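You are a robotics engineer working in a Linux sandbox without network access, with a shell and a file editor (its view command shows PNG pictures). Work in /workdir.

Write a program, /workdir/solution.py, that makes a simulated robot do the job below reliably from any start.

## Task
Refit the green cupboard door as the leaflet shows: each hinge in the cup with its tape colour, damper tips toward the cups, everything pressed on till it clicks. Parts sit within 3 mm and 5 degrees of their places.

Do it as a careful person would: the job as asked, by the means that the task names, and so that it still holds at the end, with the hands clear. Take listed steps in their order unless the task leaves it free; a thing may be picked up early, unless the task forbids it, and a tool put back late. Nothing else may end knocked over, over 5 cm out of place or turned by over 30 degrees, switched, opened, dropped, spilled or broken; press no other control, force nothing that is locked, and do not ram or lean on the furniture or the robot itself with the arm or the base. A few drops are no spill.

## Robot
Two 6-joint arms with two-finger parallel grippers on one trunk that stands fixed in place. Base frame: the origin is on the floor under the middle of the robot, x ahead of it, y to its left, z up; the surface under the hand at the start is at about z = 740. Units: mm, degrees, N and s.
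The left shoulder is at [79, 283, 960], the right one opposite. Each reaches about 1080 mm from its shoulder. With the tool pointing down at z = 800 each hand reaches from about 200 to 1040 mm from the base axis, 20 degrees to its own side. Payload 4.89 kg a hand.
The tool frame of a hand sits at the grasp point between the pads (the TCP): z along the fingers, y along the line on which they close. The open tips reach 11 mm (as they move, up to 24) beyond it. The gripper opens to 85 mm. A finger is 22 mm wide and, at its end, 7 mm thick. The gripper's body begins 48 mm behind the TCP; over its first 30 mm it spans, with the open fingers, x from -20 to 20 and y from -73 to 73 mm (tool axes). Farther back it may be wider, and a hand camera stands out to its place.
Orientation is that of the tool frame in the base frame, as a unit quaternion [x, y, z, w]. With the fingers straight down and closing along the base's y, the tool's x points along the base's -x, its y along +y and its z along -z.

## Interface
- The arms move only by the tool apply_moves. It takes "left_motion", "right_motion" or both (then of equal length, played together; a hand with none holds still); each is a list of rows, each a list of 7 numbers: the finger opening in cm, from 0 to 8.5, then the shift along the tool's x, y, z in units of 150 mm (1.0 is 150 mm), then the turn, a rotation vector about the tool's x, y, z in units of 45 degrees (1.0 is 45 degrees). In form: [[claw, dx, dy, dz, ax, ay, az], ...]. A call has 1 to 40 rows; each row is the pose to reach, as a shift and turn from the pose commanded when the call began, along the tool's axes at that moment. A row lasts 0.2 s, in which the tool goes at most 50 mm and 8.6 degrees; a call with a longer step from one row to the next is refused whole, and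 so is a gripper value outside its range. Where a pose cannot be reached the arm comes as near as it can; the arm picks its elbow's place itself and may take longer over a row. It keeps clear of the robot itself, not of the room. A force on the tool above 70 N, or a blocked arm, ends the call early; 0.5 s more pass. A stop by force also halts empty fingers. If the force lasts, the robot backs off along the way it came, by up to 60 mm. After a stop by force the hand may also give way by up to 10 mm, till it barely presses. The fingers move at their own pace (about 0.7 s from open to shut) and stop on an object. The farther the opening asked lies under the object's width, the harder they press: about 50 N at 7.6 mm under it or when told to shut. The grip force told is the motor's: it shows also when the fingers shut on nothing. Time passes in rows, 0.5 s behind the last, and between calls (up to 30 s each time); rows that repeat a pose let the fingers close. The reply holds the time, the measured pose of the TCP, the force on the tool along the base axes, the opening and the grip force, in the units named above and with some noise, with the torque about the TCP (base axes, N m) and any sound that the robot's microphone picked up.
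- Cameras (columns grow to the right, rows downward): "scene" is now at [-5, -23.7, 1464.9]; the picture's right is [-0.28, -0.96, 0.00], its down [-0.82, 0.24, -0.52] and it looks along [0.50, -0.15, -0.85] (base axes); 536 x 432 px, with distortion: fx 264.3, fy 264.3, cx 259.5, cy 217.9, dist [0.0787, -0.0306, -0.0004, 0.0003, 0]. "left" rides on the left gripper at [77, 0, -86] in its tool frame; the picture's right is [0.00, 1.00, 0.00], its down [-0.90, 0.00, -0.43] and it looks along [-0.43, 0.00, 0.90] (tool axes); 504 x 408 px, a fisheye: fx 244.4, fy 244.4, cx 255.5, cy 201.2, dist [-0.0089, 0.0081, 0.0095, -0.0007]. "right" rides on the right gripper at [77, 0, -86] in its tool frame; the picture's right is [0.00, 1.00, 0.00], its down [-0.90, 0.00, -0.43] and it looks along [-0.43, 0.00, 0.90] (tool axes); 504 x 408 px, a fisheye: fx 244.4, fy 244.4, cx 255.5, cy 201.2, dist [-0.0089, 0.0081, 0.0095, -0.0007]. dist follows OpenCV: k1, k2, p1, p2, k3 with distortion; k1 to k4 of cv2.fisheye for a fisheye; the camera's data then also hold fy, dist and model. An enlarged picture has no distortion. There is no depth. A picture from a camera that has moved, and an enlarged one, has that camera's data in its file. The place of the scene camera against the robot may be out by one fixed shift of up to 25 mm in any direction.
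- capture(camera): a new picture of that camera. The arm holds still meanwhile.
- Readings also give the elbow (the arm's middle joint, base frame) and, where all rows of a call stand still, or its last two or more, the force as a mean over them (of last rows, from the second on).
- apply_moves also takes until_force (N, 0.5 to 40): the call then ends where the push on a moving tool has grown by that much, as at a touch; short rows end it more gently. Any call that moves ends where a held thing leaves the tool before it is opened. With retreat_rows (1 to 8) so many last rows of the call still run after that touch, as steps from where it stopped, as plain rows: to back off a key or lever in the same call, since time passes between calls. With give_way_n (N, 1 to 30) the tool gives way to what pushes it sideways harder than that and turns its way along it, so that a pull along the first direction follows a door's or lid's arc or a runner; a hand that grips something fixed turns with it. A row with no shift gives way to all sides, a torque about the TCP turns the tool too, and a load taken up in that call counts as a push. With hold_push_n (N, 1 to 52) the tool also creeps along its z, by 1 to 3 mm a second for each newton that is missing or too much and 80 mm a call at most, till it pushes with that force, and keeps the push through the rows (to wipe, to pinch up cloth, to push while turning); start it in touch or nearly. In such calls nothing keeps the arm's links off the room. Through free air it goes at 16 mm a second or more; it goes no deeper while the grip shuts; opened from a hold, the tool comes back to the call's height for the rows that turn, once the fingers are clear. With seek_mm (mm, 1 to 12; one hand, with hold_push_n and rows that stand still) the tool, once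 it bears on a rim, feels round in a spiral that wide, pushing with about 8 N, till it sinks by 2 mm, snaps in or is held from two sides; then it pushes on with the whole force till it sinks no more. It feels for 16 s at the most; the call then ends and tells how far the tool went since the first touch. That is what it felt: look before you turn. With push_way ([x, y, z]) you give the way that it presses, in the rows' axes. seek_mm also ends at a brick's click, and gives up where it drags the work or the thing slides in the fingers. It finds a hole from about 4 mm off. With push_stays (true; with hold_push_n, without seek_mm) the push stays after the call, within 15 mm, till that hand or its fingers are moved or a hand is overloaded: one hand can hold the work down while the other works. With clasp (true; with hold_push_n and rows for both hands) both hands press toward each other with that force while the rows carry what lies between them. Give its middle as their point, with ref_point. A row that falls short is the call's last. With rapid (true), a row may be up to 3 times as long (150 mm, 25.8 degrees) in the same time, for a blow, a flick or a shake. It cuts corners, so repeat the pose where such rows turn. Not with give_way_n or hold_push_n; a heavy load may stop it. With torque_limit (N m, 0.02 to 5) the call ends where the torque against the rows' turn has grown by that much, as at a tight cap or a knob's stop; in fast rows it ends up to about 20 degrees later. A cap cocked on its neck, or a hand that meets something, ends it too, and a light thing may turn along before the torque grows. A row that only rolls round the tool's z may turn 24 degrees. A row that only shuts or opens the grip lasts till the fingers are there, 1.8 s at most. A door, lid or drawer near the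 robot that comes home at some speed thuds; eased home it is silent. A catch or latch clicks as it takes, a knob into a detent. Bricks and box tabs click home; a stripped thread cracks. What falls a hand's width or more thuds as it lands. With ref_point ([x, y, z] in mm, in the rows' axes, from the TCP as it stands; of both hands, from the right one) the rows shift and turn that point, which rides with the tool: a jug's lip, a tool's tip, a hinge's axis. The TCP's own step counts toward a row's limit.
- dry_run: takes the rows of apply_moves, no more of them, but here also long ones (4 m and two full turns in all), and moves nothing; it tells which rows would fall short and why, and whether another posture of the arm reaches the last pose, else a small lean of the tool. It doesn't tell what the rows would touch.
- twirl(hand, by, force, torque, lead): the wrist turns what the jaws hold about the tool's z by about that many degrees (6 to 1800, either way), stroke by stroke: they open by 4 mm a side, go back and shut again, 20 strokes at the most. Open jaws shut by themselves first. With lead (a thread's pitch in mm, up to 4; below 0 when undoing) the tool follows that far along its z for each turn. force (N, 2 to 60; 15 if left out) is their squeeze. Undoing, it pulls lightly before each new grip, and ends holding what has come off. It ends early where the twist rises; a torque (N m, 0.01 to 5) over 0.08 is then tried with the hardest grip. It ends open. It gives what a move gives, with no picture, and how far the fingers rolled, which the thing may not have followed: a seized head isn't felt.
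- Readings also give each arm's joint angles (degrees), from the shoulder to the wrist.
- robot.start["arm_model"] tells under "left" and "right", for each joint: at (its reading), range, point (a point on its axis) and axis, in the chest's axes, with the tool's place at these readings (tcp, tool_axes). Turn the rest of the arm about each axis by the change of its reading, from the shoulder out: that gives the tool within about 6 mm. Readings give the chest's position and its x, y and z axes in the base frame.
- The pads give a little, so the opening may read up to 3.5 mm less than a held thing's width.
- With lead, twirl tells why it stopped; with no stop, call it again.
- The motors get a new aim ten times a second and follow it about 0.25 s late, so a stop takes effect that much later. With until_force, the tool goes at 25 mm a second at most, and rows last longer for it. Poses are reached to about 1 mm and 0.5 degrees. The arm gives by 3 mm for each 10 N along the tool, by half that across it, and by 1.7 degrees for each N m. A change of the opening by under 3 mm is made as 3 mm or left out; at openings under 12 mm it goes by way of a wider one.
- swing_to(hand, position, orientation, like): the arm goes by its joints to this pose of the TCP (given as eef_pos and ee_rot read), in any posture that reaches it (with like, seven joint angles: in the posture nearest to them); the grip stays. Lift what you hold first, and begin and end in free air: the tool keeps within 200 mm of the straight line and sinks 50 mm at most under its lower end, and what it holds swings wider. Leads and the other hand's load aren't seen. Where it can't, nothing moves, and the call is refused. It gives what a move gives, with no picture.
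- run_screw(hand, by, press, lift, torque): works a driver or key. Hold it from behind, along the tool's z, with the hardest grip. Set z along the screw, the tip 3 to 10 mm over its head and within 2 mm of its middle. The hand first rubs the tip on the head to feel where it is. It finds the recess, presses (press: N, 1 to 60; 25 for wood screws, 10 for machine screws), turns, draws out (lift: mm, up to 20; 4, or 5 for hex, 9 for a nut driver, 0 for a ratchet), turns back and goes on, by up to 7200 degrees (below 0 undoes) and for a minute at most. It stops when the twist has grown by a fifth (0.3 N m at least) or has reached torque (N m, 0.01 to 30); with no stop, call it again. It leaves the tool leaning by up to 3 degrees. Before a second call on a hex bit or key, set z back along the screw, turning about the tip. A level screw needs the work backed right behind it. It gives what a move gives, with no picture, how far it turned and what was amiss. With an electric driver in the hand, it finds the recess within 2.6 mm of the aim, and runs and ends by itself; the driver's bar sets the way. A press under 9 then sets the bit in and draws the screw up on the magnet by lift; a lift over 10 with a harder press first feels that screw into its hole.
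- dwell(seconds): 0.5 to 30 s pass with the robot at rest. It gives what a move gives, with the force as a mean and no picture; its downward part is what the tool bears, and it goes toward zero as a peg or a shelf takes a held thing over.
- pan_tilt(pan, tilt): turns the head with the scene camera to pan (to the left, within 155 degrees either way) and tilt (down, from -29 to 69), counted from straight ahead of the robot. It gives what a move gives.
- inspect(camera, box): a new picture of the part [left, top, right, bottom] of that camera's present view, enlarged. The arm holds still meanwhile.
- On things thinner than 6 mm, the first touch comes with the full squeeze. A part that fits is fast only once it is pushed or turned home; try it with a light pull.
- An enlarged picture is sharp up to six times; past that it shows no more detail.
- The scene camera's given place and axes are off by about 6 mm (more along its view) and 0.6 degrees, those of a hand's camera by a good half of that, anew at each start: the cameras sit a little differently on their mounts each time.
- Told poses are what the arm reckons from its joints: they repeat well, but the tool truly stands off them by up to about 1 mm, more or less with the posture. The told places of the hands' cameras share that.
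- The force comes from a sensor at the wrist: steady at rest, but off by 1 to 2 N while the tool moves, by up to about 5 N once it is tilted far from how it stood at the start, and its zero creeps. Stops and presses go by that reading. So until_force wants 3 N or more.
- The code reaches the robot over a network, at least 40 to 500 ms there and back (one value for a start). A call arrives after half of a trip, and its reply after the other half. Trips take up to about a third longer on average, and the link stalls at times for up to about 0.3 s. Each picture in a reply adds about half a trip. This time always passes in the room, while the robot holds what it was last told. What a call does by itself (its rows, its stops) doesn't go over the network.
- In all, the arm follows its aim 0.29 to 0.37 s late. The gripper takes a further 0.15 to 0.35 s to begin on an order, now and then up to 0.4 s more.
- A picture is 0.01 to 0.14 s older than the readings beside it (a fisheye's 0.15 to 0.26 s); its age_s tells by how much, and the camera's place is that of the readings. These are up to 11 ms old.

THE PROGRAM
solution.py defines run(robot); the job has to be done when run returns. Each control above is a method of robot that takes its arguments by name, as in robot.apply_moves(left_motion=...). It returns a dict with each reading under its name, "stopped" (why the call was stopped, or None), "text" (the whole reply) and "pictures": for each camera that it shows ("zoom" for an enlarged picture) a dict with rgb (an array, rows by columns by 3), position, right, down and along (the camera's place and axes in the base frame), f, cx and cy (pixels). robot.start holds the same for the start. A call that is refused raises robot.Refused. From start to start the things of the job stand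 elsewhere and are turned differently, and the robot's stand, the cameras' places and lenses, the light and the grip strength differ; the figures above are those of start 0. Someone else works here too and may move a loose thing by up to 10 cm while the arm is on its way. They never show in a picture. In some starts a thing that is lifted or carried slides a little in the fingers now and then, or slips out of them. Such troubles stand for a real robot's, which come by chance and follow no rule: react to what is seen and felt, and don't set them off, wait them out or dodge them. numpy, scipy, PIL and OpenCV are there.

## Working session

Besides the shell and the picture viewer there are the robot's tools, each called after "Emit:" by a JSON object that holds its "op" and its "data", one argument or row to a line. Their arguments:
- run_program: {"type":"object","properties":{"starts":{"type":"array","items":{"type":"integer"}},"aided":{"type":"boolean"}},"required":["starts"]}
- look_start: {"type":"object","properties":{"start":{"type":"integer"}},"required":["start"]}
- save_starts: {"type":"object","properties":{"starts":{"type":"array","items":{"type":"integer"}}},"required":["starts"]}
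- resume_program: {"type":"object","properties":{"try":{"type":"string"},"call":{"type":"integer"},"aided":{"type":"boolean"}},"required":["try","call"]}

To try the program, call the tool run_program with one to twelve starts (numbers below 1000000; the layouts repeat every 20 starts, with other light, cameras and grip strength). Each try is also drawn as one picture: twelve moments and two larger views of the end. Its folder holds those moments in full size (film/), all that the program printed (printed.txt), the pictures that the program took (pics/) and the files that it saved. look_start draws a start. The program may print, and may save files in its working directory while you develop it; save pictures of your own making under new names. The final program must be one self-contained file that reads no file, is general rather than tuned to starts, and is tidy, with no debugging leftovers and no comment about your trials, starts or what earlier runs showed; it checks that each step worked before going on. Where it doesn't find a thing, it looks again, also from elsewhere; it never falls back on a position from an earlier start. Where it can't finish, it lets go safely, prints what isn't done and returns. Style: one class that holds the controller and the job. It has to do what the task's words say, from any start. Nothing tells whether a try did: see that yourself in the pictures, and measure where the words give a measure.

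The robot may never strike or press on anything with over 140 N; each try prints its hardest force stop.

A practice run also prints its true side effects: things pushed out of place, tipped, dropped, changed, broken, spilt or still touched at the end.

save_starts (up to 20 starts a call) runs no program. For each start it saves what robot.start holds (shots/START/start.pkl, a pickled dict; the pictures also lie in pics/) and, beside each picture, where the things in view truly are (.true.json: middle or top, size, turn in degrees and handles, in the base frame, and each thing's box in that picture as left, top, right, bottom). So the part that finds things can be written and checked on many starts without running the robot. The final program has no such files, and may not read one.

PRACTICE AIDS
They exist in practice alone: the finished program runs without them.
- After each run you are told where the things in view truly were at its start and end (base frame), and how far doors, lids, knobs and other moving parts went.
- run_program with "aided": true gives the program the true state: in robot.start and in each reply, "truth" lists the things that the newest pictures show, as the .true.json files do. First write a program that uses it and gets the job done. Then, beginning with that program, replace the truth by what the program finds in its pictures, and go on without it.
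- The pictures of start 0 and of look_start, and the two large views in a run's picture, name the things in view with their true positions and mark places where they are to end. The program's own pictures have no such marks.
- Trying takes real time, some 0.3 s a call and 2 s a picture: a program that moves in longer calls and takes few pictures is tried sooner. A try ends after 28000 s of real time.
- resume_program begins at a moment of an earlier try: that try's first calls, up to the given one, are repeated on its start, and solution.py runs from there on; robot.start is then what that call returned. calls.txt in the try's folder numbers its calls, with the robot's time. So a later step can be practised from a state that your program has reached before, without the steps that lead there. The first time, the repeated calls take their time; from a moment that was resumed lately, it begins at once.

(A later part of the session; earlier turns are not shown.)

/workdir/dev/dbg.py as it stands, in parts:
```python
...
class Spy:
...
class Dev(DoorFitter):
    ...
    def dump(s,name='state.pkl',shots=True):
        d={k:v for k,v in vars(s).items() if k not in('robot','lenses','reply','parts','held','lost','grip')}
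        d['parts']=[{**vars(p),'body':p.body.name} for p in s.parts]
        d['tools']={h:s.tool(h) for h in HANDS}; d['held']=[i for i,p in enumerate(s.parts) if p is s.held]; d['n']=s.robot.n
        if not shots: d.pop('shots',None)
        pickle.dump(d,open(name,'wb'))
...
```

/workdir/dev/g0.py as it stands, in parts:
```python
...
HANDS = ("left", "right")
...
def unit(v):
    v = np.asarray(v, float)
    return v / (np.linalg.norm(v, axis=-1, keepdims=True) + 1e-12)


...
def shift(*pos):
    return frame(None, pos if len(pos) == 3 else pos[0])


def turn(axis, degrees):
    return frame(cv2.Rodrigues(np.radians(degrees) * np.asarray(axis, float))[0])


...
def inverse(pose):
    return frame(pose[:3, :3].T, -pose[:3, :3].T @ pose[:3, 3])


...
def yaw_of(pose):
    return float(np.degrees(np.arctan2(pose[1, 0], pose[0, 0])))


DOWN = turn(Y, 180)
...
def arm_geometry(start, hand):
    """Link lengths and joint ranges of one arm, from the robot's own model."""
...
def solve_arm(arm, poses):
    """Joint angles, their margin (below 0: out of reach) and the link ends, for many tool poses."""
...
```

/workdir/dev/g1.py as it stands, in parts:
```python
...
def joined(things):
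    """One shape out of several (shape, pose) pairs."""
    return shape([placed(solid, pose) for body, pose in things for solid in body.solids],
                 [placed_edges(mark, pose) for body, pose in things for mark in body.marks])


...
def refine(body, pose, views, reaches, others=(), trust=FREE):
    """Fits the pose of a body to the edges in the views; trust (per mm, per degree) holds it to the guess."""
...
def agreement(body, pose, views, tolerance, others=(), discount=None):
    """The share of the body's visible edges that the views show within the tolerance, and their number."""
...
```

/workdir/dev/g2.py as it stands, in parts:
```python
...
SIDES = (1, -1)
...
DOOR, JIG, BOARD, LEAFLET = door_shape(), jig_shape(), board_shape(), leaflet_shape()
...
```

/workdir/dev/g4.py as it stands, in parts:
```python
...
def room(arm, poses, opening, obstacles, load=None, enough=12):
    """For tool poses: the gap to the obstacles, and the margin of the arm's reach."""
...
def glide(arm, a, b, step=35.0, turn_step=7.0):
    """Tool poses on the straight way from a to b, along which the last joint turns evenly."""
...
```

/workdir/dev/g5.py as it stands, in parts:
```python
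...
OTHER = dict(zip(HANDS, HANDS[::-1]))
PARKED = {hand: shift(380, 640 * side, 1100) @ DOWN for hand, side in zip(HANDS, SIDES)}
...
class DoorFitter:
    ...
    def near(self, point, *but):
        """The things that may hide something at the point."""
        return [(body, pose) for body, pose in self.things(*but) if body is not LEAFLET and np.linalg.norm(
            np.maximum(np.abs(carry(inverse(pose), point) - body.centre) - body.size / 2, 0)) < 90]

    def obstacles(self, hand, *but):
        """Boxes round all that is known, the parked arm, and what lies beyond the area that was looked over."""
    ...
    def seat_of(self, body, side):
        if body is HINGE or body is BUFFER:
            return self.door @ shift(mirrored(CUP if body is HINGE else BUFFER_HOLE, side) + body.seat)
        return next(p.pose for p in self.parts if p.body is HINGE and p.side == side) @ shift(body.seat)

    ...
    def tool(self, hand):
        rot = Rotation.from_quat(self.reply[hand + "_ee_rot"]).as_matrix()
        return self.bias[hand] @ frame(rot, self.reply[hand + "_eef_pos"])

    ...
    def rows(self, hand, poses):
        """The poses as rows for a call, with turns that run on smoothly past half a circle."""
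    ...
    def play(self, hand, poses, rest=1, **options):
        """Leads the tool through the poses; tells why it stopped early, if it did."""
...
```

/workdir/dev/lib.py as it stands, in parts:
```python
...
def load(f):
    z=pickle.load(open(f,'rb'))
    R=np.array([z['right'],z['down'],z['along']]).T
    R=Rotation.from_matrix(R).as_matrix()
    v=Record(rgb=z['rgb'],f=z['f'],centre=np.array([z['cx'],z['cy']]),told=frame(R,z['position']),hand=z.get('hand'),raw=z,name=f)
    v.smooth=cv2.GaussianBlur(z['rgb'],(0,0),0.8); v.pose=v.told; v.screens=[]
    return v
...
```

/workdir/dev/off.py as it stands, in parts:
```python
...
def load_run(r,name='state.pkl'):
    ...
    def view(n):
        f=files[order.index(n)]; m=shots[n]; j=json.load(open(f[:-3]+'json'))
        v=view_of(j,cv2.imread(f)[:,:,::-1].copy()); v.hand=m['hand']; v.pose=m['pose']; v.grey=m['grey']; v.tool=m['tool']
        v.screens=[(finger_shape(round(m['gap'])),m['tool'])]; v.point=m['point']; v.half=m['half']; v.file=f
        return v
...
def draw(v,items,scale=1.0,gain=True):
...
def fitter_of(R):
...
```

```bash
cd /workdir; grep -B12 -A8 'TROUBLE the hinge did not' runs/016_start21/log.txt | cut -c1-200;  grep -E '^  > ' runs/016_start28/log.txt | grep -A22 'plan buffer' | grep -v 'door\|tips\|hint' | head -40 | cut -c1-150
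```

```text
#252 zoom [ 349.5  -129.39  776.09] 60
  > examine right [ 349.5  -129.39  776.09] (flange cover 0.73 41.62 [ 350.3  -129.92  775.72] 0.00) [550s]
  > STATE 252 [550s]
  > plan hinge 1 True cost 0.17 l w18 open30 tilt 1/10 tip [26.7  0.   8. ] [550s]
#254 t421 apply r rows20 w85  [ 383.1 -641.5 1100.5] F [ 0.  -0.6  0.3] gap 85.1 0.0  
#256 t426 apply l rows22 w30  [533.  188.1 829. ] F [-0.1  0.3 -0.1] gap 30.1 0.1  
#257 zoom [538.23 169.99 761.06] 80
  > confirm hinge 0.73 293.50 [ 0.   -0.06 -0.06] 0.06 [561s]
#259 t428 apply l rows9 w30 {'until_force': 5} [534.4 187.9 797.6] F [0.  0.4 0.4] gap 30.1 0.0  
#260 t430 apply l rows5 w30 {'until_force': 4} [534.1 187.3 792.7] F [-0.1  0.5  0.1] gap 30.1 0.1  
#261 t433 apply l rows6 w10  [534.1 187.4 792.7] F [-0.4  0.7  0.2] gap 17.9 41.9  
#262 t435 apply l rows6 w10  [533.7 186.8 815. ] F [ 0.   0.3 -0.3] gap 9.9 0.1 stopped in row 6 (left hand): the held thing left the tool; the commanded pose is now the measured one 
  > TROUBLE the hinge did not come up [572s]
#263 t437 apply l rows9 w10  [534.  186.9 855.2] F [ 0.1  0.  -0.4] gap 9.9 0.1  
#265 t439 apply l rows6 w85  [537.6 169.3 914.3] F [-0.1  0.2 -0.4] gap 85.1 0.1  
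#266 zoom [537.77 169.22 761.69] 89
#268 t444 apply l rows18 w85  [470.4 204.6 893.4] F [ 0.1  1.7 -0.6] gap 85.1 0.0  
#269 zoom [537.77 169.22 761.69] 89
#271 t449 apply l rows22 w85  [502.7 187.7 909.1] F [-0.2  0.9 -0.3] gap 85.1 0.1  
#272 zoom [537.77 169.22 761.69] 89
  > examine left [537.77 169.22 761.69] (hinge 0.65 104.86 [537.38 171.15 761.38] 9.00) [588s]
  > plan buffer -1 True none [1086s]
  > TROUBLE there is no way to grip the buffer [1086s]
  > examine right [ 668.1  -359.68  747.05] (buffer 0.78 25.43 [ 668.3  -359.81  747.11] 90.48) [1103s]
  > STATE 488 [1103s]
  > plan buffer -1 True none [1105s]
  > TROUBLE there is no way to grip the buffer [1105s]
  > examine right [ 668.3  -359.81  747.11] (buffer 0.70 19.55 [ 668.21 -359.79  747.02] 87.98) [1120s]
  > STATE 497 [1120s]
  > plan buffer -1 False cost 2.24 r w14 open18 tilt 18/2 tip [-1.7  0.  -1.6] [1123s]
  > confirm buffer 0.69 71.00 [ 0.13 -0.02 -0.04] 0.01 [1128s]
  > examine right [ 449.6  -279.97  778.32] (buffer 0.80 34.68 [ 446.99 -279.82  778.56] 89.94) [1167s]
  > STATE 519 [1167s]
  > plan buffer -1 True cost 1.68 r w14 open26 tilt 18/72 tip [-2.7  0.   9.9] [1168s]
  > confirm buffer 0.84 83.00 [-0.32 -0.03 -0.06] 0.01 [1178s]
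  > held 0.89 [ 0.3   0.08 -0.42 -0.    0.07  0.  ] [1202s]
  > over [-0.06  0.3   9.06] [1209s]
  > touch [0.13 0.08 1.67] 8 [1214s]
  > offset 0.84 [0.26 0.7  0.8 ] [ 0.34  0.06 -0.03] [1221s]
  > offset 0.83 [-0.05 -0.08  0.46] [-0.01  0.75  0.12] [1260s]
  > STATE 557 [1260s]
  > plan buffer 1 True cost 1.50 r w14 open26 tilt 10/80 tip [-2.4  0.  10.2] [1262s]
  > confirm buffer 0.77 80.00 [-0.28 -0.22  0.02] 0.01 [1269s]
  > held 0.85 [-0.19 -0.07  0.1  -0.01  0.33 -0.  ] [1287s]
  > over [ 0.19 -0.42  9.37] [1293s]
  > touch [-0.36 -0.55  1.41] 9 [1298s]
  > offset 0.85 [ 0.05 -0.55  1.18] [0.26 0.93 0.27] [1305s]
  > offset 0.83 [-0.15  0.04  0.16] [-0.16  0.31  0.12] [1344s]
```

```bash
cd /workdir; sed -n 495,532p runs/016_start24/log.txt | cut -c1-330; dev/o <<'EOF'
R=load_run('016_start24'); e=fitter_of(R)
ns=[n for n in sorted(R.shots) if 455<n<495]; print(ns)
fc=[p for p in e.parts if p.body is FLANGE_COVER and p.side==1][0]
ims=[draw(R.view(k),[(FLANGE_COVER,fc.pose)] if k>474 else [],1.0) for k in ns[-8:]]
ims=[cv2.resize(i,(400,400)) for i in ims]
cv2.imwrite('/tmp/a.png',np.vstack([np.hstack(ims[:4]),np.hstack(ims[4:])]))
EOF
```

```text
#466 t922 apply r rows6 w62  [ 316.5 -461.1  789.9] F [ 0.9 -0.1 -0.5] gap 69.9 34.4  
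#468 t926 apply r rows18 w62  [509.7 -75.  813.3] F [ 0.3 -0.6 -0.5] gap 69.9 34.4  
#469 zoom [503.77 -74.01 797.5 ] 47
  > held 0.76 [ 0.56 -0.96  0.56 -0.01 -0.36  0.  ] [1156s]
#470 zoom [503.54 -74.05 771.93] 85
  > door 0.53 290.00 [-0.67 -0.13 -0.05] 0.12 [1158s]
#471 t930 apply r rows6 w62  [508.6 -74.2 807.3] F [ 0.5 -0.6  0.1] gap 69.9 35.4  
#472 t931 apply r rows3 w62  [507.8 -74.3 806.7] F [ 0.4 -0.3  0. ] gap 69.9 34.6  
  > over [-0.48 -0.15 14.26] [1164s]
#473 t935 apply r rows19 w62 {'until_force': 7} [508.5 -74.3 792.2] F [ 0.2 -0.3  1.7] gap 69.9 34.5 stopped in row 16 (right hand): TOUCH 
  > touch [ 0.27 -0.09 -0.26] 3 [1171s]
#474 t938 apply r rows6 w78  [508.4 -74.5 791.2] F [ 0.6 -0.7  0. ] gap 78.7 0.0  
#475 t941 apply r rows9 w78  [515.2 -73.7 828.9] F [ 0.4  0.  -0.2] gap 78.7 0.1  
#476 zoom [503.56 -74.03 777.26] 60
#477 zoom [503.56 -74.03 777.26] 85
  > door 0.60 339.00 [ 1.06 -0.36  0.  ] 0.05 [1179s]
  > offset 0.57 [-1.75  0.48 -0.68] [ 0.52  0.   -0.04] [1179s]
#479 t944 apply r rows6 w0  [500.8 -75.7 822.1] F [ 1.4 -0.6  0. ] gap 0.0 40.3  
#480 t946 apply r rows5 w0  [501.  -74.9 813.4] F [ 1.1 -0.3  0.5] gap 0.0 40.3  
#481 t949 apply r rows12 w0 {'until_force': 4} [501.2 -74.5 807.1] F [ 1.  -1.   1.3] gap 0.0 40.3 stopped in row 9 (right hand): TOUCH 
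  > tips touch [0.22 0.5  1.33] 1.33 [1188s]
#482 t950 apply r rows7 w0 {'hold_push_n': 25} [500.9 -74.3 805.9] F [ 1.  -0.5  0.4] gap 0.0 40.2 stopped in row 6 (right hand): the force on the tool passed its limit at 70 N (the readings are from after the stop); the commanded pose is now the measured one heard: snap / stops so far: 1, the hardest at 70 N
  > tips push 25 0.13 4 [1192s]
#483 t953 apply r rows7 w0 {'hold_push_n': 51} [501.  -74.1 805.3] F [-11.   -7.5  52.1] gap 0.0 39.6  stops so far: 1, the hardest at 70 N
  > tips push 51 -0.47 4 [1196s]
#484 t956 apply r rows8 w0  [501.9 -75.4 815.1] F [ 0.8 -0.7 -0.4] gap 0.0 40.4  stops so far: 1, the hardest at 70 N
#485 t958 apply r rows6 w0  [500.8 -75.3 836.2] F [ 0.9 -0.2  0. ] gap 0.0 40.1  stops so far: 1, the hardest at 70 N
#487 t962 apply r rows15 w85  [500.6 -73.9 911.7] F [ 1.  -0.8 -0.2] gap 85.1 0.0  stops so far: 1, the hardest at 70 N
#488 zoom [503.56 -74.03 777.26] 75
#490 t967 apply r rows18 w85  [473.3 -97.2 908.6] F [ 2.3 -0.3  0.3] gap 85.1 0.0  stops so far: 1, the hardest at 70 N
#491 zoom [503.56 -74.03 777.26] 75
#493 t973 apply r rows20 w85  [500.9 -74.4 912. ] F [ 0.9 -0.7  0.4] gap 85.1 0.1  stops so far: 1, the hardest at 70 N
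#494 zoom [503.56 -74.03 777.26] 75
  > door 0.67 772.00 [ 1.44 -0.28 -0.51] 0.06 [1219s]
  > offset 0.52 [ 0.18  0.12 -0.26] [ 0.93  0.13 -2.82] [1219s]
  > STATE 494 [1219s]
  > plan damper -1 True cost 0.02 r w25 open37 tilt 0/0 tip [0.  0.  6.5] [1220s]
#496 t980 apply r rows23 w37  [450.1  20.8 847.1] F [ 0.6 -0.6  0.5] gap 36.9 0.1  stops so far: 1, the hardest at 70 N
[458, 461, 469, 470, 476, 477, 488, 491, 494]
```

View /tmp/a.png

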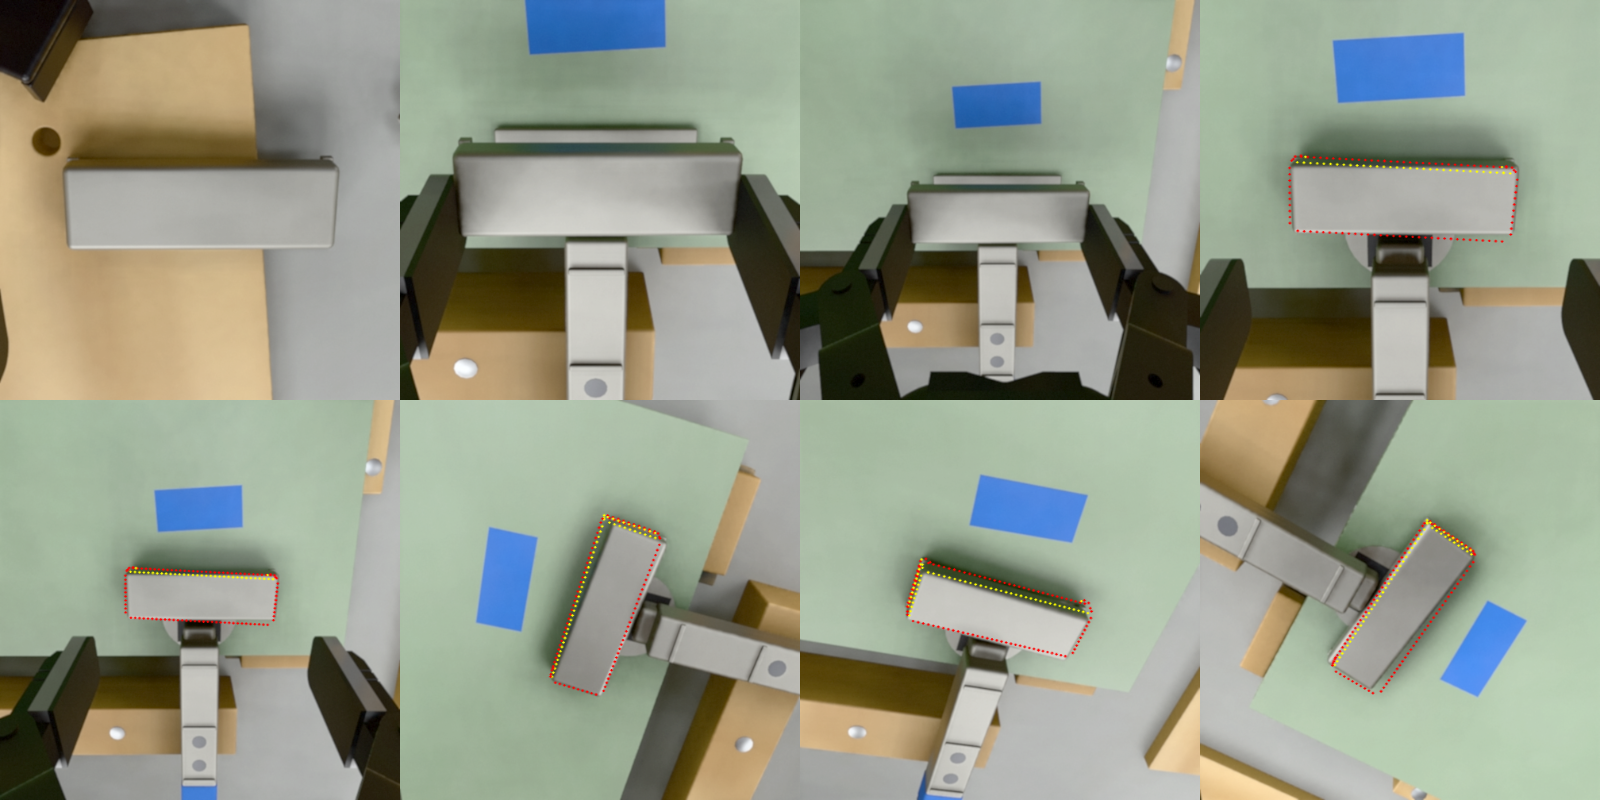

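```bash
cd /workdir; dev/o <<'EOF'
R=load_run('016_start24'); e=fitter_of(R)
fc=[p for p in e.parts if p.body is FLANGE_COVER and p.side==1][0]
fixed=[(DOOR,np.eye(4))]+[(p.body,inverse(e.door)@p.pose) for p in e.parts if p.side and p.body is HINGE]
body=joined(fixed)
ims=[]
for ns,held in (([469,470],shift(0,0,20.5)@fc.pose),([476,477],fc.pose),([488,491,494],fc.pose),([488],fc.pose),([491],fc.pose),([494],fc.pose)):
    views=[R.view(n) for n in ns]; screens=[(FLANGE_COVER,held),(JIG,e.jig)]
    for dx in (-1.2,0,1.2):
        d=refine(body,shift(dx,0,0)@e.door,views,(1.5,1,.8,.5),screens,(.1,.1,2,100,100,5))
        print(ns,dx,(d-e.door)[:3,3],round(yaw_of(d),2),np.round(agreement(body,d,views,.35,screens),2))
    if ns[0]==469: ims=[draw(v,[(body,d)],1.5) for v in views]
cv2.imwrite('/tmp/a.png',np.hstack(ims))
views=[R.view(n) for n in (488,491,494)]
seat=e.seat_of(FLANGE_COVER,1)
for yaw in (0,-3,-6,-9):
    p=refine(FLANGE_COVER,seat@turn(Z,yaw),views,(2.5,1.5,.8,.5),e.near(seat[:3,3],fc),(.3,.3,.3,.1,.1,.03))
    print(yaw,deg(inverse(seat)@p),agreement(FLANGE_COVER,p,views,.35,e.near(seat[:3,3],fc)))
EOF
```

```text
[469, 470] -1.2 [-0.69 -0.14 -0.04] 0.11 [  0.52 288.  ]
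[469, 470] 0 [-0.68 -0.16 -0.03] 0.11 [  0.52 288.  ]
[469, 470] 1.2 [ 1.3  -0.14 -0.09] 0.09 [  0.65 290.  ]
[476, 477] -1.2 [-1.22 -0.16 -0.07] 0.14 [  0.39 327.  ]
[476, 477] 0 [ 1.12 -0.33 -0.03] 0.06 [  0.6 325. ]
[476, 477] 1.2 [ 1.13 -0.38 -0.04] 0.06 [  0.61 325.  ]
[488, 491, 494] -1.2 [-0.78 -0.41 -0.38] 0.11 [  0.44 765.5 ]
[488, 491, 494] 0 [ 1.46 -0.3  -0.51] 0.07 [  0.68 763.5 ]
[488, 491, 494] 1.2 [ 1.47 -0.31 -0.51] 0.07 [  0.68 763.5 ]
[488] -1.2 [-0.96 -0.12 -0.01] 0.09 [  0.48 216.  ]
[488] 0 [ 1.36 -0.1  -0.02] 0.05 [  0.71 221.5 ]
[488] 1.2 [ 1.36 -0.1  -0.02] 0.05 [  0.71 221.5 ]
[491] -1.2 [-0.27 -0.44 -0.03] 0.1 [  0.56 277.5 ]
[491] 0 [ 1.05 -0.41 -0.06] 0.1 [  0.66 278.  ]
[491] 1.2 [ 1.05 -0.41 -0.06] 0.1 [  0.66 278.  ]
[494] -1.2 [-0.75 -0.63 -0.03] 0.12 [  0.38 279.  ]
[494] 0 [ 1.53 -0.57 -0.05] 0.1 [  0.66 260.5 ]
[494] 1.2 [ 1.54 -0.56 -0.05] 0.09 [  0.67 260.5 ]
0 [ 1.51  0.06 -0.68  3.55 -2.45 -2.89] (np.float64(0.5217982284966342), np.float64(360.0))
-3 [ 0.78 -0.18  0.23  0.12  1.17 -5.  ] (np.float64(0.5792156063552346), np.float64(390.0))
-6 [ 1.31 -0.43 -0.46 -2.64 -4.92 -6.98] (np.float64(0.4894431916573382), np.float64(370.0))
-9 [ 1.24 -0.59  0.2  -2.82 -4.37 -7.57] (np.float64(0.4985659655614895), np.float64(380.5))
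```

View /tmp/a.png

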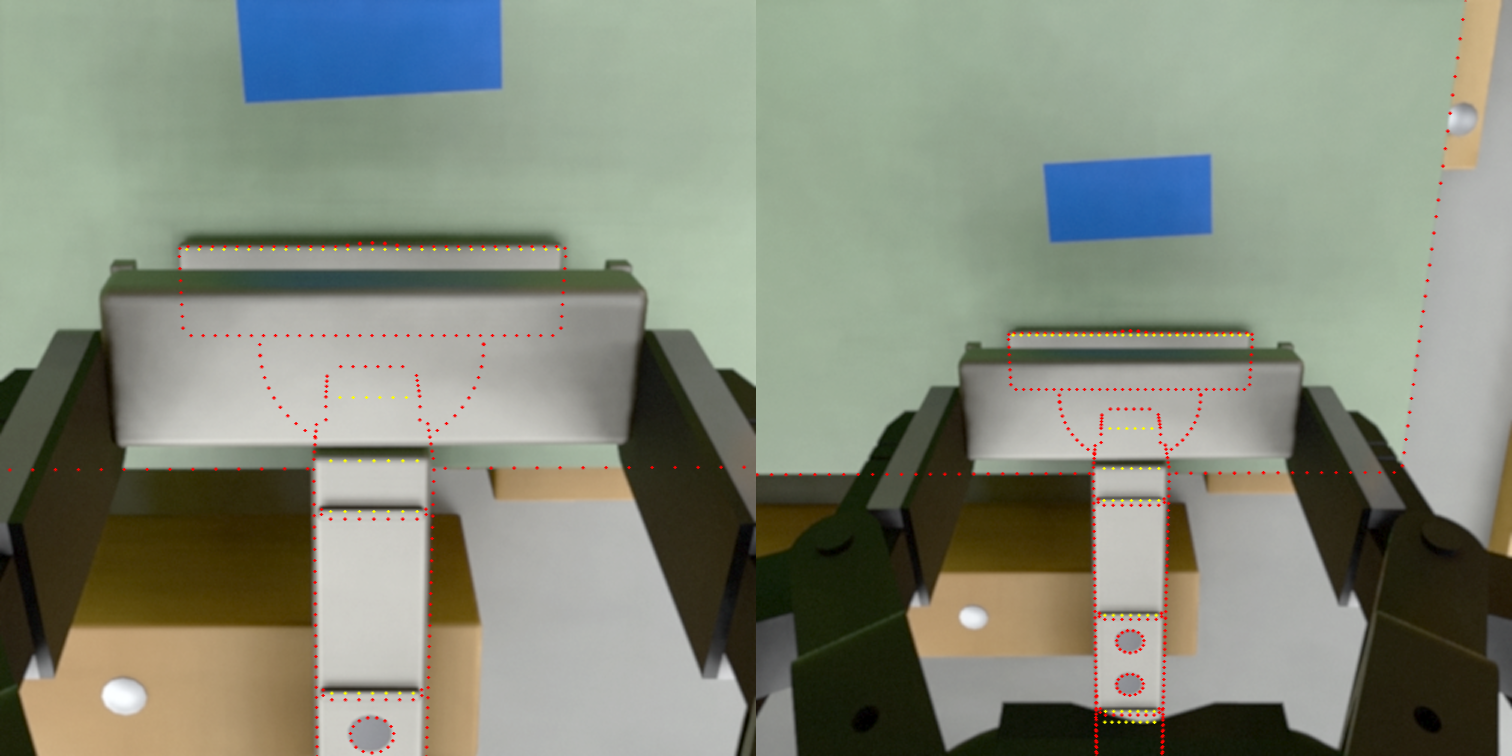

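```bash
cd /workdir; grep -E '^  > (examine|aside|plan|hint.*buffer)' runs/016_start28/log.txt | cut -c1-130 | head -24; dev/o <<'EOF'
R=load_run('016_start23'); e=fitter_of(R)
pts=[(291,-393,755),(219,-318,752),(208,-444,747),(223,-616,747),(265,-336,752),(259,-500,755),(315,-329,747)]
for park in ((380,640,1100),(450,430,1320),(420,380,1320),(400,500,1320),(400,300,1350)):
    for hand,side in zip(HANDS,SIDES): PARKED[hand]=shift(park[0],park[1]*side,park[2])@DOWN
    print(park,solve_arm(e.arms['right'],PARKED['right'])[:2])
    out=[]
    for p in pts:
        point=np.array(p,float)
        row=[]
        for hand in HANDS:
            for height in (20,102):
                outward = unit(np.cross(point - e.arms[hand].base, Z))
                poses = np.array([shift(point) @ turn(outward, lean) @ turn(Z, yaw) @ DOWN @ shift(0, 0, -height) for lean in (0, 15,-15) for yaw in range(0, 360, 15)])
                e.parts=[]
                gaps,margin=room(e.arms[hand],poses,20,e.obstacles(hand),enough=20)
                row.append('/'.join(map(str,((margin>3)&(gaps>2)).reshape(3,-1).sum(1))))
        print('  ',p,row)
EOF
```

```text
  > hint [ 664.78 -356.11  751.76] (buffer 0.61 20.26) [159s]
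  > hint [400.78 107.89 751.76] (buffer 0.53 12.63) [162s]
  > examine left [403.04 107.52 747.17] (buffer 0.73 27.45 [402.23 108.   747.04] 90.03) [264s]
  > examine left [411.01  24.24 762.72] (damper 0.77 56.06 [410.98  24.47 762.13] 0.00) [279s]
  > examine left [568.64  62.99 759.33] (hinge 0.61 90.07 [569.    62.94 760.95] 9.18) [294s]
  > examine left [669.51 -51.68 746.58] (flange cover 0.70 41.54 [667.92 -51.79 750.31] 27.52) [312s]
  > examine right [ 324.   -215.52  747.27] (arm cover 0.89 48.07 [ 323.81 -215.72  746.93] 0.00) [338s]
  > examine right [ 358.86 -489.98  747.06] (arm cover 0.90 48.73 [ 358.59 -490.03  746.9 ] 0.00) [357s]
  > examine right [ 402.95 -665.99  751.92] (damper 0.77 52.02 [ 402.77 -665.61  752.2 ] 0.00) [373s]
  > examine right [ 468.04 -686.5   744.87] (flange cover 0.73 46.74 [ 468.15 -685.59  744.88] 0.00) [388s]
  > examine right [ 574.47 -606.9   758.26] (hinge 0.69 122.08 [ 574.25 -606.9   757.93] 14.92) [403s]
  > examine right [ 668.37 -359.66  746.92] (buffer 0.72 26.77 [ 668.1  -359.68  747.05] 89.29) [419s]
  > plan hinge -1 True cost 0.07 r w18 open30 tilt 5/10 tip [27.4  0.   4. ] [421s]
  > plan hinge 1 True cost 0.06 r w18 open30 tilt 9/0 tip [26.  0.  8.] [505s]
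  > plan flange cover -1 True cost 0.05 r w70 open82 tilt 0/0 tip [0.  0.  3.5] [579s]
  > plan flange cover 1 True cost 0.30 r w70 open82 tilt 28/0 tip [-0.   0.   3.5] [679s]
  > plan damper -1 True cost 0.00 r w25 open37 tilt 0/0 tip [0.  0.  8.5] [761s]
  > plan damper 1 True cost 0.01 r w25 open37 tilt 0/0 tip [0.  0.  8.5] [838s]
  > plan arm cover -1 True cost 0.29 r w25 open37 tilt 10/10 tip [-0.8  0.   4.5] [922s]
  > plan arm cover 1 True cost 0.04 r w25 open37 tilt 0/0 tip [0.  0.  2.5] [1004s]
  > plan buffer -1 True none [1086s]
  > examine right [ 668.1  -359.68  747.05] (buffer 0.78 25.43 [ 668.3  -359.81  747.11] 90.48) [1103s]
  > plan buffer -1 True none [1105s]
  > examine right [ 668.3  -359.81  747.11] (buffer 0.70 19.55 [ 668.21 -359.79  747.02] 87.98) [1120s]
(380, 640, 1100) (array([[-54.7 , -17.38, 110.84,  93.46,  90.  , -54.7 ]]), array([49.16]))
   (291, -393, 755) ['0/0/0', '0/0/0', '0/0/0', '0/0/23']
   (219, -318, 752) ['0/0/0', '0/0/0', '0/0/0', '0/0/23']
   (208, -444, 747) ['0/0/0', '0/0/0', '0/0/0', '0/0/0']
   (223, -616, 747) ['0/0/0', '0/0/0', '0/0/0', '0/0/23']
   (265, -336, 752) ['0/0/0', '0/0/0', '0/0/0', '0/0/23']
   (259, -500, 755) ['0/0/0', '0/0/0', '0/0/0', '0/0/23']
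   (315, -329, 747) ['0/0/0', '0/0/0', '0/0/0', '0/0/23']
(450, 430, 1320) (array([[-21.55, -10.79,  72.71,  61.92,  90.  , -21.55]]), array([58.71]))
   (291, -393, 755) ['0/0/0', '0/0/0', '0/0/0', '0/0/23']
   (219, -318, 752) ['0/0/0', '0/0/0', '0/0/0', '0/0/23']
   (208, -444, 747) ['0/0/0', '0/0/0', '0/0/0', '0/0/0']
   (223, -616, 747) ['0/0/0', '0/0/0', '0/0/0', '0/0/23']
   (265, -336, 752) ['0/0/0', '0/0/0', '0/0/0', '0/0/23']
   (259, -500, 755) ['0/0/0', '0/0/0', '0/0/0', '0/0/23']
   (315, -329, 747) ['0/0/0', '23/9/23', '0/0/0', '0/0/23']
(420, 380, 1320) (array([[-15.37, -14.47,  75.4 ,  60.93,  90.  , -15.37]]), array([53.02]))
   (291, -393, 755) ['0/0/0', '23/0/0', '0/0/0', '0/0/23']
   (219, -318, 752) ['0/0/0', '0/0/0', '0/0/0', '0/0/23']
   (208, -444, 747) ['0/0/0', '0/0/0', '0/0/0', '0/0/0']
   (223, -616, 747) ['0/0/0', '0/0/0', '0/0/0', '0/0/23']
   (265, -336, 752) ['0/0/0', '0/0/19', '0/0/0', '0/0/23']
   (259, -500, 755) ['0/0/0', '0/0/0', '0/0/0', '0/0/23']
   (315, -329, 747) ['0/0/0', '23/18/23', '0/0/0', '0/0/23']
(400, 500, 1320) (array([[-35.8 , -16.17,  76.54,  60.37,  90.  , -35.8 ]]), array([49.78]))
   (291, -393, 755) ['0/0/0', '0/0/0', '0/0/0', '0/0/23']
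   (219, -318, 752) ['0/0/0', '0/0/0', '0/0/0', '0/0/23']
   (208, -444, 747) ['0/0/0', '0/0/0', '0/0/0', '0/0/0']
   (223, -616, 747) ['0/0/0', '0/0/0', '0/0/0', '0/0/23']
   (265, -336, 752) ['0/0/0', '0/0/0', '0/0/0', '0/0/23']
   (259, -500, 755) ['0/0/0', '0/0/0', '0/0/0', '0/0/23']
   (315, -329, 747) ['0/0/0', '0/0/0', '0/0/0', '0/0/23']
(400, 300, 1350) (array([[ -2.37, -12.47,  68.86,  56.38,  90.  ,  -2.37]]), array([52.61]))
   (291, -393, 755) ['0/0/0', '23/23/0', '0/0/0', '0/0/23']
   (219, -318, 752) ['0/0/0', '0/0/6', '0/0/0', '0/0/23']
   (208, -444, 747) ['0/0/0', '0/0/0', '0/0/0', '0/0/0']
   (223, -616, 747) ['0/0/0', '0/0/0', '0/0/0', '0/0/23']
   (265, -336, 752) ['0/0/0', '20/16/23', '0/0/0', '0/0/23']
   (259, -500, 755) ['0/0/0', '0/0/0', '0/0/0', '0/0/23']
   (315, -329, 747) ['0/0/0', '23/23/23', '0/0/0', '0/0/23']
```

```bash
cd /workdir; python3 - <<'EOF'
import json,glob,numpy as np
for s in range(20):
    seen={}
    for f in glob.glob(f'shots/{s}/pics/*.true.json'):
        j=json.load(open(f)); j=j if isinstance(j,list) else j.get('things',j)
        for t in j:
            m=t.get('middle') or t.get('top')
            if any(k in t['name'] for k in('hinge','cover','buffer')): seen[(t['name'],tuple(np.round(m)))]=t
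    out=[]
    for (n,m),t in seen.items():
        r=min(np.hypot(m[0]-60,m[1]-420),np.hypot(m[0]-60,m[1]+420))
        if r<290: out.append(f"{n.split()[-2][:3]+n.split()[-1][:4]} {int(m[0])},{int(m[1])},{int(m[2])} r{int(r)} t{int(t['turn'] if 'turn' in t else t.get('turned',0))}")
    print(s,len(seen),'; '.join(out))
print(t)
EOF
```

```text
AttributeError: 'NoneType' object has no attribute 'rint'

The above exception was the direct cause of the following exception:

Traceback (most recent call last):
  File "<stdin>", line 8, in <module>
TypeError: loop of ufunc does not support argument 0 of type NoneType which has no callable rint method
```

```bash
cd /workdir; head -c 500 shots/0/pics/000_scene.true.json; echo; python3 - <<'EOF'
import json,glob,numpy as np
for s in range(20):
    seen={}
    for f in glob.glob(f'shots/{s}/pics/*.true.json'):
        j=json.load(open(f)); j=j if isinstance(j,list) else j.get('things',j)
        for t in j:
            m=[v for k,v in t.items() if k.startswith('middle')]
            if m and any(k in t['name'] for k in('hinge','cover','buffer')): seen[(t['name'],tuple(np.round(m[0])))]=t
    out=[]
    for (n,m),t in seen.items():
        r=min(np.hypot(m[0]-60,m[1]-420),np.hypot(m[0]-60,m[1]+420))
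        turn=[v for k,v in t.items() if k.startswith('turn')][0]
        if r<290: out.append(f"{n.split()[-2][:3]+n.split()[-1][:4]} {int(m[0])},{int(m[1])},{int(m[2])} r{int(r)} t{int(turn)}")
    print(s,len(seen),'; '.join(out))
EOF
```

```text
{"time_s": 0.0, "things": [{"name": "blue taped hinge", "centre": [561.0, 136.0, 766.0], "size": [62.0, 127.0, 32.0], "yaw": -86.0, "tilt": 0, "foot_top_z": [750.0, 783.0], "box": [151, 174, 173, 212]}, {"name": "yellow taped hinge", "centre": [291.0, -402.0, 754.0], "size": [62.0, 129.0, 32.0], "yaw": -3.0, "tilt": 23, "foot_top_z": [718.0, 790.0], "box": [330, 211, 377, 232]}, {"name": "flange cover", "centre": [472.0, 246.0, 745.0], "size": [70.0, 23.0, 11.0], "yaw": 135.0, "tilt": 0, "foot_t
0 0 
1 0 
2 0 
3 0 
4 0 
5 0 
6 0 
7 0 
8 0 
9 0 
10 0 
11 0 
12 0 
13 0 
14 0 
15 0 
16 0 
17 0 
18 0 
19 0 
```

```bash
cd /workdir; python3 - <<'EOF'
import json,glob,numpy as np
for s in range(20):
    seen={}
    for f in glob.glob(f'shots/{s}/pics/*.true.json'):
        for t in json.load(open(f))['things']:
            if any(k in t['name'] for k in('hinge','cover','buffer')): seen[(t['name'],tuple(t['centre']))]=t
    out=[]
    for (n,m),t in seen.items():
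        r=min(np.hypot(m[0]-60,m[1]-420),np.hypot(m[0]-60,m[1]+420))
        if r<290: out.append(f"{n.split()[-2][:3]+n.split()[-1][:4]} {int(m[0])},{int(m[1])},{int(m[2])} r{int(r)} y{int(t['yaw'])} t{t['tilt']}")
    print(s,len(seen),'; '.join(out))
EOF
```

```text
0 10 taphing 291,-402,754 r231 y-3 t23
1 10 flacove 291,-393,755 r232 y54 t0
2 10 flacove 333,-349,745 r282 y83 t0
3 10 hindamp 219,-318,752 r188 y-100 t0; armcove 208,-444,747 r149 y-111 t0; doobuff 223,-616,747 r254 y-51 t90
4 10 flacove 309,-461,754 r252 y-96 t3; hindamp 265,-336,752 r221 y-17 t0; armcove 259,-500,755 r214 y64 t31; doobuff 293,-400,747 r233 y-160 t90
5 10 flacove 339,-358,751 r285 y123 t9
6 10 armcove 315,-329,747 r270 y-155 t0
7 10 hindamp 311,-281,752 r286 y-153 t0
8 10 
9 10 armcove 267,-329,747 r226 y-21 t0
10 10 
11 10 hindamp 287,-427,752 r227 y-153 t90
12 10 
13 10 hindamp 338,-410,756 r278 y-150 t25
14 10 hindamp 243,228,752 r265 y-26 t0; armcove 213,-285,747 r204 y-18 t0; doobuff 216,180,747 r286 y-171 t90
15 10 flacove 229,-270,745 r225 y-74 t0; hindamp 336,-466,752 r279 y-153 t0; armcove 313,-295,751 r282 y124 t25
16 10 
17 10 
18 10 
19 10 
```

```bash
cd /workdir; cat > dev/e9.py <<'EOF'
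def run(robot):
    e=Dev(Spy(robot)); out=[]
    def go(hand,goal):
        e.play(hand,glide(e.arms[hand],e.tool(hand),goal),3)
    def test(hand,goal,tag):
        arm=e.arms[hand]
        if solve_arm(arm,goal)[1][0]<-3.5: return
        pre=shift(90,0,60)@goal
        a=glide(arm,e.tool(hand),pre); b=glide(arm,pre,goal)
        if a is None or b is None: return
        ps=a[::len(a)//20+1]+[pre]+b[::len(b)//10+1]+[goal]
        t=robot.dry_run(**e.rows(hand,ps))['text']
        out.append((tag,hand,goal,len(ps),t,e.tool(OTHER[hand])))
    go('left',shift(420,400,1320)@DOWN); go('right',shift(480,-420,1000)@DOWN)
    r=robot.pan_tilt(pan=0,tilt=-29); robot.capture(camera='scene')
    rng=np.random.default_rng(0)
    for k in range(420):
        p=np.array([rng.uniform(195,330),rng.uniform(-620,-220),rng.choice([752,752,850])])
        az=rng.uniform(-100,100); lean=rng.choice([0,10,20,30,40,50,60])
        goal=shift(p)@turn(Z,az)@turn(Y,lean)@turn(Z,rng.choice([0,180,0,180,90,270]))@DOWN@shift(0,0,-22)
        test('right',goal,'own')
    for park in ((450,-430,1320),(400,-286,1340),(400,-180,1380)):
        go('left',shift(420,400,1100)@DOWN)
        go('right',shift(park)@DOWN); go('left',shift(480,50,1000)@DOWN)
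        for k in range(90):
            p=np.array([rng.uniform(195,330),rng.uniform(-520,-220),752])
            az=rng.uniform(-100,130); lean=rng.choice([0,0,10,20,30])
            goal=shift(p)@turn(Z,az)@turn(Y,lean)@turn(Z,rng.choice([0,180]))@DOWN@shift(0,0,-22)
            test('left',goal,park)
    pickle.dump(out,open('dry.pkl','wb')); print(len(out))
EOF
dev/b e9
```

```text
built
```

Emit:
{"op": "run_program", "data": {
  "starts": [3],
  "aided": true
}}

```text
start 3: the program ran to its end; ended at 114 s after 593 calls; force stops 0; side effects: none; picture: runs/017_start3/film.png
truly, at the start (base frame, mm): blue taped hinge middle [568.0, -19.0, 761.0], turned -6.0 degrees; yellow taped hinge middle [522.0, -535.0, 766.0], turned -90.0 degrees; flange cover middle [351.0, 26.0, 755.0], turned 172.0 degrees; flange cover middle [306.0, -691.0, 745.0], turned 8.0 degrees; hinge damper middle [484.0, 7.0, 762.0], turned -79.0 degrees; hinge damper middle [219.0, -318.0, 752.0], turned -100.0 degrees; arm cover middle [293.0, -42.0, 757.0], turned -49.0 degrees; arm cover middle [208.0, -444.0, 747.0], turned -111.0 degrees; door buffer middle [254.0, 97.0, 747.0], turned 124.0 degrees; door buffer middle [223.0, -616.0, 747.0], turned -51.0 degrees; knurled piston nut middle [440.0, -980.0, 875.0], turned -90.0 degrees; brass gland middle [440.0, -980.0, 855.0], turned -90.0 degrees; blue packing ring middle [440.0, -980.0, 843.0], turned -90.0 degrees; leather packing ring middle [440.0, -980.0, 832.0], turned -90.0 degrees; blue packing ring middle [440.0, -980.0, 821.0], turned -90.0 degrees; new piston seal middle [440.0, -980.0, 809.0], turned -90.0 degrees
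truly, at the end (base frame, mm): blue taped hinge middle [568.0, -19.0, 761.0], turned -6.0 degrees; yellow taped hinge middle [522.0, -535.0, 766.0], turned -90.0 degrees; flange cover middle [351.0, 26.0, 755.0], turned 172.0 degrees; flange cover middle [306.0, -691.0, 745.0], turned 8.0 degrees; hinge damper middle [484.0, 7.0, 762.0], turned -79.0 degrees; hinge damper middle [219.0, -318.0, 752.0], turned -100.0 degrees; arm cover middle [293.0, -42.0, 757.0], turned -49.0 degrees; arm cover middle [208.0, -444.0, 747.0], turned -111.0 degrees; door buffer middle [254.0, 97.0, 747.0], turned 124.0 degrees; fittings board middle [419.0, -6.0, 752.0], turned -97.0 degrees; green cupboard door middle [375.0, -280.0, 761.0], turned -90.0 degrees
580
```

```bash
cd /workdir; ls runs/017_start3/pics | head; dev/o <<'EOF'
import re,collections
D=pickle.load(open('runs/017_start3/dry.pkl','rb'))
st=pickle.load(open('shots/3/start.pkl','rb')); arms={h:arm_geometry(st,h) for h in HANDS}
C=collections.Counter()
for tag,hand,goal,n,t,o in D:
    m=re.search(r'\(row (\d+): ([^;]*);',t)
    C[(str(tag),m.group(2) if m else 'ok')]+=1
for k in sorted(C): print(k,C[k])
rows=[]
for tag,hand,goal,n,t,o in D:
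    if tag!='own': continue
    j,mg,l=solve_arm(arms[hand],goal)
    m=re.search(r'short: row ([\d, ]+) \(row (\d+): ([^;]*);',t)
    bad=bool(m) and str(n) in m.group(1).split(', ')
    rows.append((bad,m.group(3)[:22] if m else '',*j[0].round(),mg[0].round(),*(l[0,2]-arms[hand].base).round(),*(l[0,3]-arms[hand].base).round()))
print([t for *_,t,o in D if 'short' in t][3])
rows.sort(key=lambda r:-r[4])
for r in rows[::4]: print(int(r[0]),r[1].ljust(22),np.array(r[2:]).astype(int))
EOF
```

```text
000_left.json
000_left.png
000_right.json
000_right.png
000_scene.json
000_scene.png
006_scene.json
006_scene.png
('(400, -180, 1380)', 'joint 3 at its end (1 is at the shoulder)') 10
('(400, -180, 1380)', 'joint 6 at its end (1 is at the shoulder)') 2
('(400, -180, 1380)', 'ok') 59
('(400, -180, 1380)', "the arm would meet the robot's body") 8
('(400, -286, 1340)', 'joint 3 at its end (1 is at the shoulder)') 9
('(400, -286, 1340)', 'joint 6 at its end (1 is at the shoulder)') 1
('(400, -286, 1340)', 'ok') 56
('(400, -286, 1340)', 'the arm would meet the other arm') 1
('(400, -286, 1340)', "the arm would meet the robot's body") 10
('(450, -430, 1320)', 'joint 3 at its end (1 is at the shoulder)') 11
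('(450, -430, 1320)', 'joint 6 at its end (1 is at the shoulder)') 1
('(450, -430, 1320)', 'ok') 33
('(450, -430, 1320)', 'the arm would meet the other arm') 21
('(450, -430, 1320)', "the arm would meet the robot's body") 4
('own', 'joint 6 at its end (1 is at the shoulder)') 3
('own', 'ok') 304
('own', "the arm would meet the robot's body") 47
right hand would fall short: row 20, 21 (row 20: the arm would meet the robot's body; short by 12.0 mm and 0.0 degrees; no clear posture reaches the last pose from here; it does with the tool turned by [3.0, 15.0, 0.0] degrees about the base axes)
1 the arm would meet the [-15 -12 163 162 129 163  -3 132 104  73 227  79  92]
1 the arm would meet the [-13 -11 163 143  92  80  -3 129 107  69 225  84  52]
1 the arm would meet the [-32 -21 163 144 130  87  -3 147  66  89 231  13  92]
1 the arm would meet the [-41  -9 163 139 103  51  -3 168  31  67 240 -32  40]
1 the arm would meet the [-26  -3 161 153  99 -60  -1 168  68  61 258  25  52]
1 the arm would meet the [ -59    0  160  160   90   48    0  182  -44   56  234 -130   56]
1 the arm would meet the [-17  37 160 174 147 -62   0 173  86 -36 260  59 -76]
1 the arm would meet the [ -58   -4  160  129   77   24    0  182  -40   66  229 -116   21]
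0 the arm would meet the [ -9  -7 159 133  95 167   1 150 111  73 243  96  40]
0                        [  2   1 159 160  90 141   1 135 138  56 235 141  56]
1 the arm would meet the [-17 -44 159 113 110   7   1  99 110 142 194  80 138]
0                        [ -70  -38  159  131   92  -77    1  151  -24  133  185 -117  150]
0                        [-12  -3 158 146  86 112   2 166 101  68 263  81  52]
0                        [ -35   36  158  211  126 -118    2  206   21  -36  285  -33   -6]
1 the arm would meet the [  0 -51 158 106  80  -7   2  44 134 152 144 134 150]
0                        [ -66  -38  157  124   99  154    3  155  -17  143  196 -108  150]
0                        [ -9  19 157 166 129 105   3 186 106  11 283  90  -6]
0                        [ -52    4  156  160   90  125    4  207  -48   56  268 -127   56]
0                        [-35  -1 156 136  81  25   4 207  18  71 284 -37  40]
1 the arm would meet the [ -19  -51  156   97   96 -124    4   89  111  165  183   78  150]
1 the arm would meet the [-48 -49 156  92  77  41   4 135  50 164 200 -22 138]
0                        [-38   2 156 151  98 -50   4 211   4  63 289 -58  52]
0                        [ -50    6  155  160  100  -87    5  212  -47   53  276 -124   52]
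1 the arm would meet the [-13 -45 155 101  87  19   5  96 115 167 192  93 150]
0                        [-35 -37 154 103  75  47   6 153  56 162 232   0 138]
0                        [ -50    9  154  148  117  -60    6  219  -50   46  281 -124   21]
0                        [ -8 -32 154 118  80  72   6 126 117 156 224 103 150]
0                        [-31 -21 153 125 119 -74   7 188  43 132 273  -8 119]
0                        [-32   1 153 133  91 178  -3 223  18  74 302 -32  40]
0                        [  6 -30 153 123  90  61   7 100 145 154 199 156 154]
1 the arm would meet the [ -65  -28  152   84   85 -174    1  174  -56  156  206 -126   92]
0                        [-32   7 152 136 111 138   8 235  12  58 314 -37  21]
0                        [ -62    5  152  151   98  128    8  208 -109   63  254 -197   52]
0                        [ 17  15 151 159 119 103   9 155 188  32 250 218  21]
0                        [  2  27 151 141 141 -44   9 199 141 -14 277 143 -76]
0                        [ -33   12  151  137  121 -136    9  242    3   39  317  -46   -6]
0                        [  -4    5  150  136   81 -154   10  214  119   71  309  113   40]
0                        [-26 -23 150 105  69 -48  10 193  54 156 277  12 119]
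0                        [ -65   21  150  112   74 -170    5  212 -136   10  234 -183  -76]
0                        [ -2 -21 149 128  90 107  11 161 129 154 261 126 154]
0                        [ -43    9  149  119  102   76   11  248  -47   57  305 -100   -6]
0                        [ -47    7  149  128  104  -25   11  243  -65   66  304 -130   21]
0                        [-23   8 148 141 104 137  12 254  38  65 344   1  40]
0                        [-31   4 148 117 143 131  12 250   7  79 321 -35  22]
0                        [ -51    7  147  124   85  -82   13  243  -88   70  297 -155   21]
0                        [ -63  -22  147  108  100   61   13  193  -85  168  236 -170  138]
0                        [ 15   9 146 129 105 -28  14 193 188  65 280 211  21]
1 the arm would meet the [ -84   10  146  117   91   -2   14  157 -217   59  165 -293   -6]
0                        [ 23   9 146 128 105 153  14 164 214  65 246 249  21]
0                        [ 11 -14 145 131  90 -62  15 162 168 154 260 187 154]
0                        [ -74   23  145  108   77 -172    3  200 -202   10  214 -252  -76]
0                        [ -48   12  145  119   75  -71   15  263  -90   55  316 -149   -6]
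0                        [ -45    9  144  125   99  164   11  268  -77   69  330 -139   21]
0                        [-17  11 144 131 147 -62  16 277  55  62 365  28  22]
0                        [ -19   12  143  116   82 -170    5  282   45   58  355   20   -6]
0                        [-20 -16 143 107  94 -10  17 227  59 172 316  26 138]
0                        [-34  18 142 109  91  -1  18 296 -35  38 349 -71 -38]
0                        [-25  13 142 133 110 -40  18 294   9  59 377 -31  21]
0                        [-19  24 142 105  86   2  18 299  39  11 346  23 -76]
0                        [ -72   11  142  125  101  161   14  207 -205   68  234 -288   21]
0                        [-33   3 141 117 134 -53  19 286 -27 105 360 -76  60]
0                        [ -53   -6  140  101  113  -30   20  249 -107  148  299 -173   92]
0                        [  7  11 140 132  95 -13  20 252 164  74 346 175  40]
0                        [-32   3 139 110 130  45  21 295 -25 114 366 -70  60]
0                        [ -79   -6  139   95   78   14   21  178 -209  155  194 -286   92]
0                        [-11  16 138 115  80  12  22 307  77  57 383  62  -6]
0                        [ 27  15 138 130 110  52  22 197 252  60 278 294  21]
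0                        [ 23  24 137 128 130 136  23 222 240  17 298 272 -38]
0                        [-27  17 137 119 111 153  22 325 -18  52 398 -56  -6]
0                        [ -3  -7 136 110  86 101  24 261 119 172 355 114 138]
0                        [ -6  15 136 122 100 -17  24 311 101  69 398  92  21]
0                        [ -58   -2  135   93   89  -89   25  258 -163  157  298 -228   92]
0                        [  -1    0  135  104  116 -125   25  279  129  145  364  127   92]
0                        [  26   10  134   88  118 -108   26  218  252  105  268  277   22]
0                        [-26  22 134 107 102 -11  26 347 -17  37 407 -46 -38]
0                        [ -65    1  133   95   79   14   27  243 -207  155  275 -278   92]
0                        [ -63   -2  133  110   86  -80   27  248 -189  172  291 -273  138]
0                        [ -50   18  132  122  103  -23   28  315 -162   67  372 -230   21]
0 joint 6 at its end (1  [-23  28 132  99  98 175   0 362 -11  10 408 -31 -76]
0                        [ 34   7 131  92 113 -21  29 186 284 131 244 323  60]
0                        [ -54   24  130  104   91  -91   30  312 -198   38  350 -250  -38]
0                        [  3  21 128 109  89   1  32 345 154  59 421 159  -6]
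0                        [ -56   25  127  103   83   96   33  316 -225   38  353 -278  -38]
0                        [-19  26 127 109 116 -24  33 386  12  32 454 -11 -38]
0                        [ -30   31  126  108  129 -118   34  388  -70    1  444 -102  -76]
0                        [ -37   31  124   95   92   -1   36  388 -121   11  429 -151  -76]
0                        [ -35   32  122   96  110  168    7  403 -118    9  447 -149  -76]
0                        [  43   20  120   88  126 -114   40  200  369  101  245  411   22]
0                        [ 29  18 116  89 113 -21  44 297 319 131 358 353  60]
```

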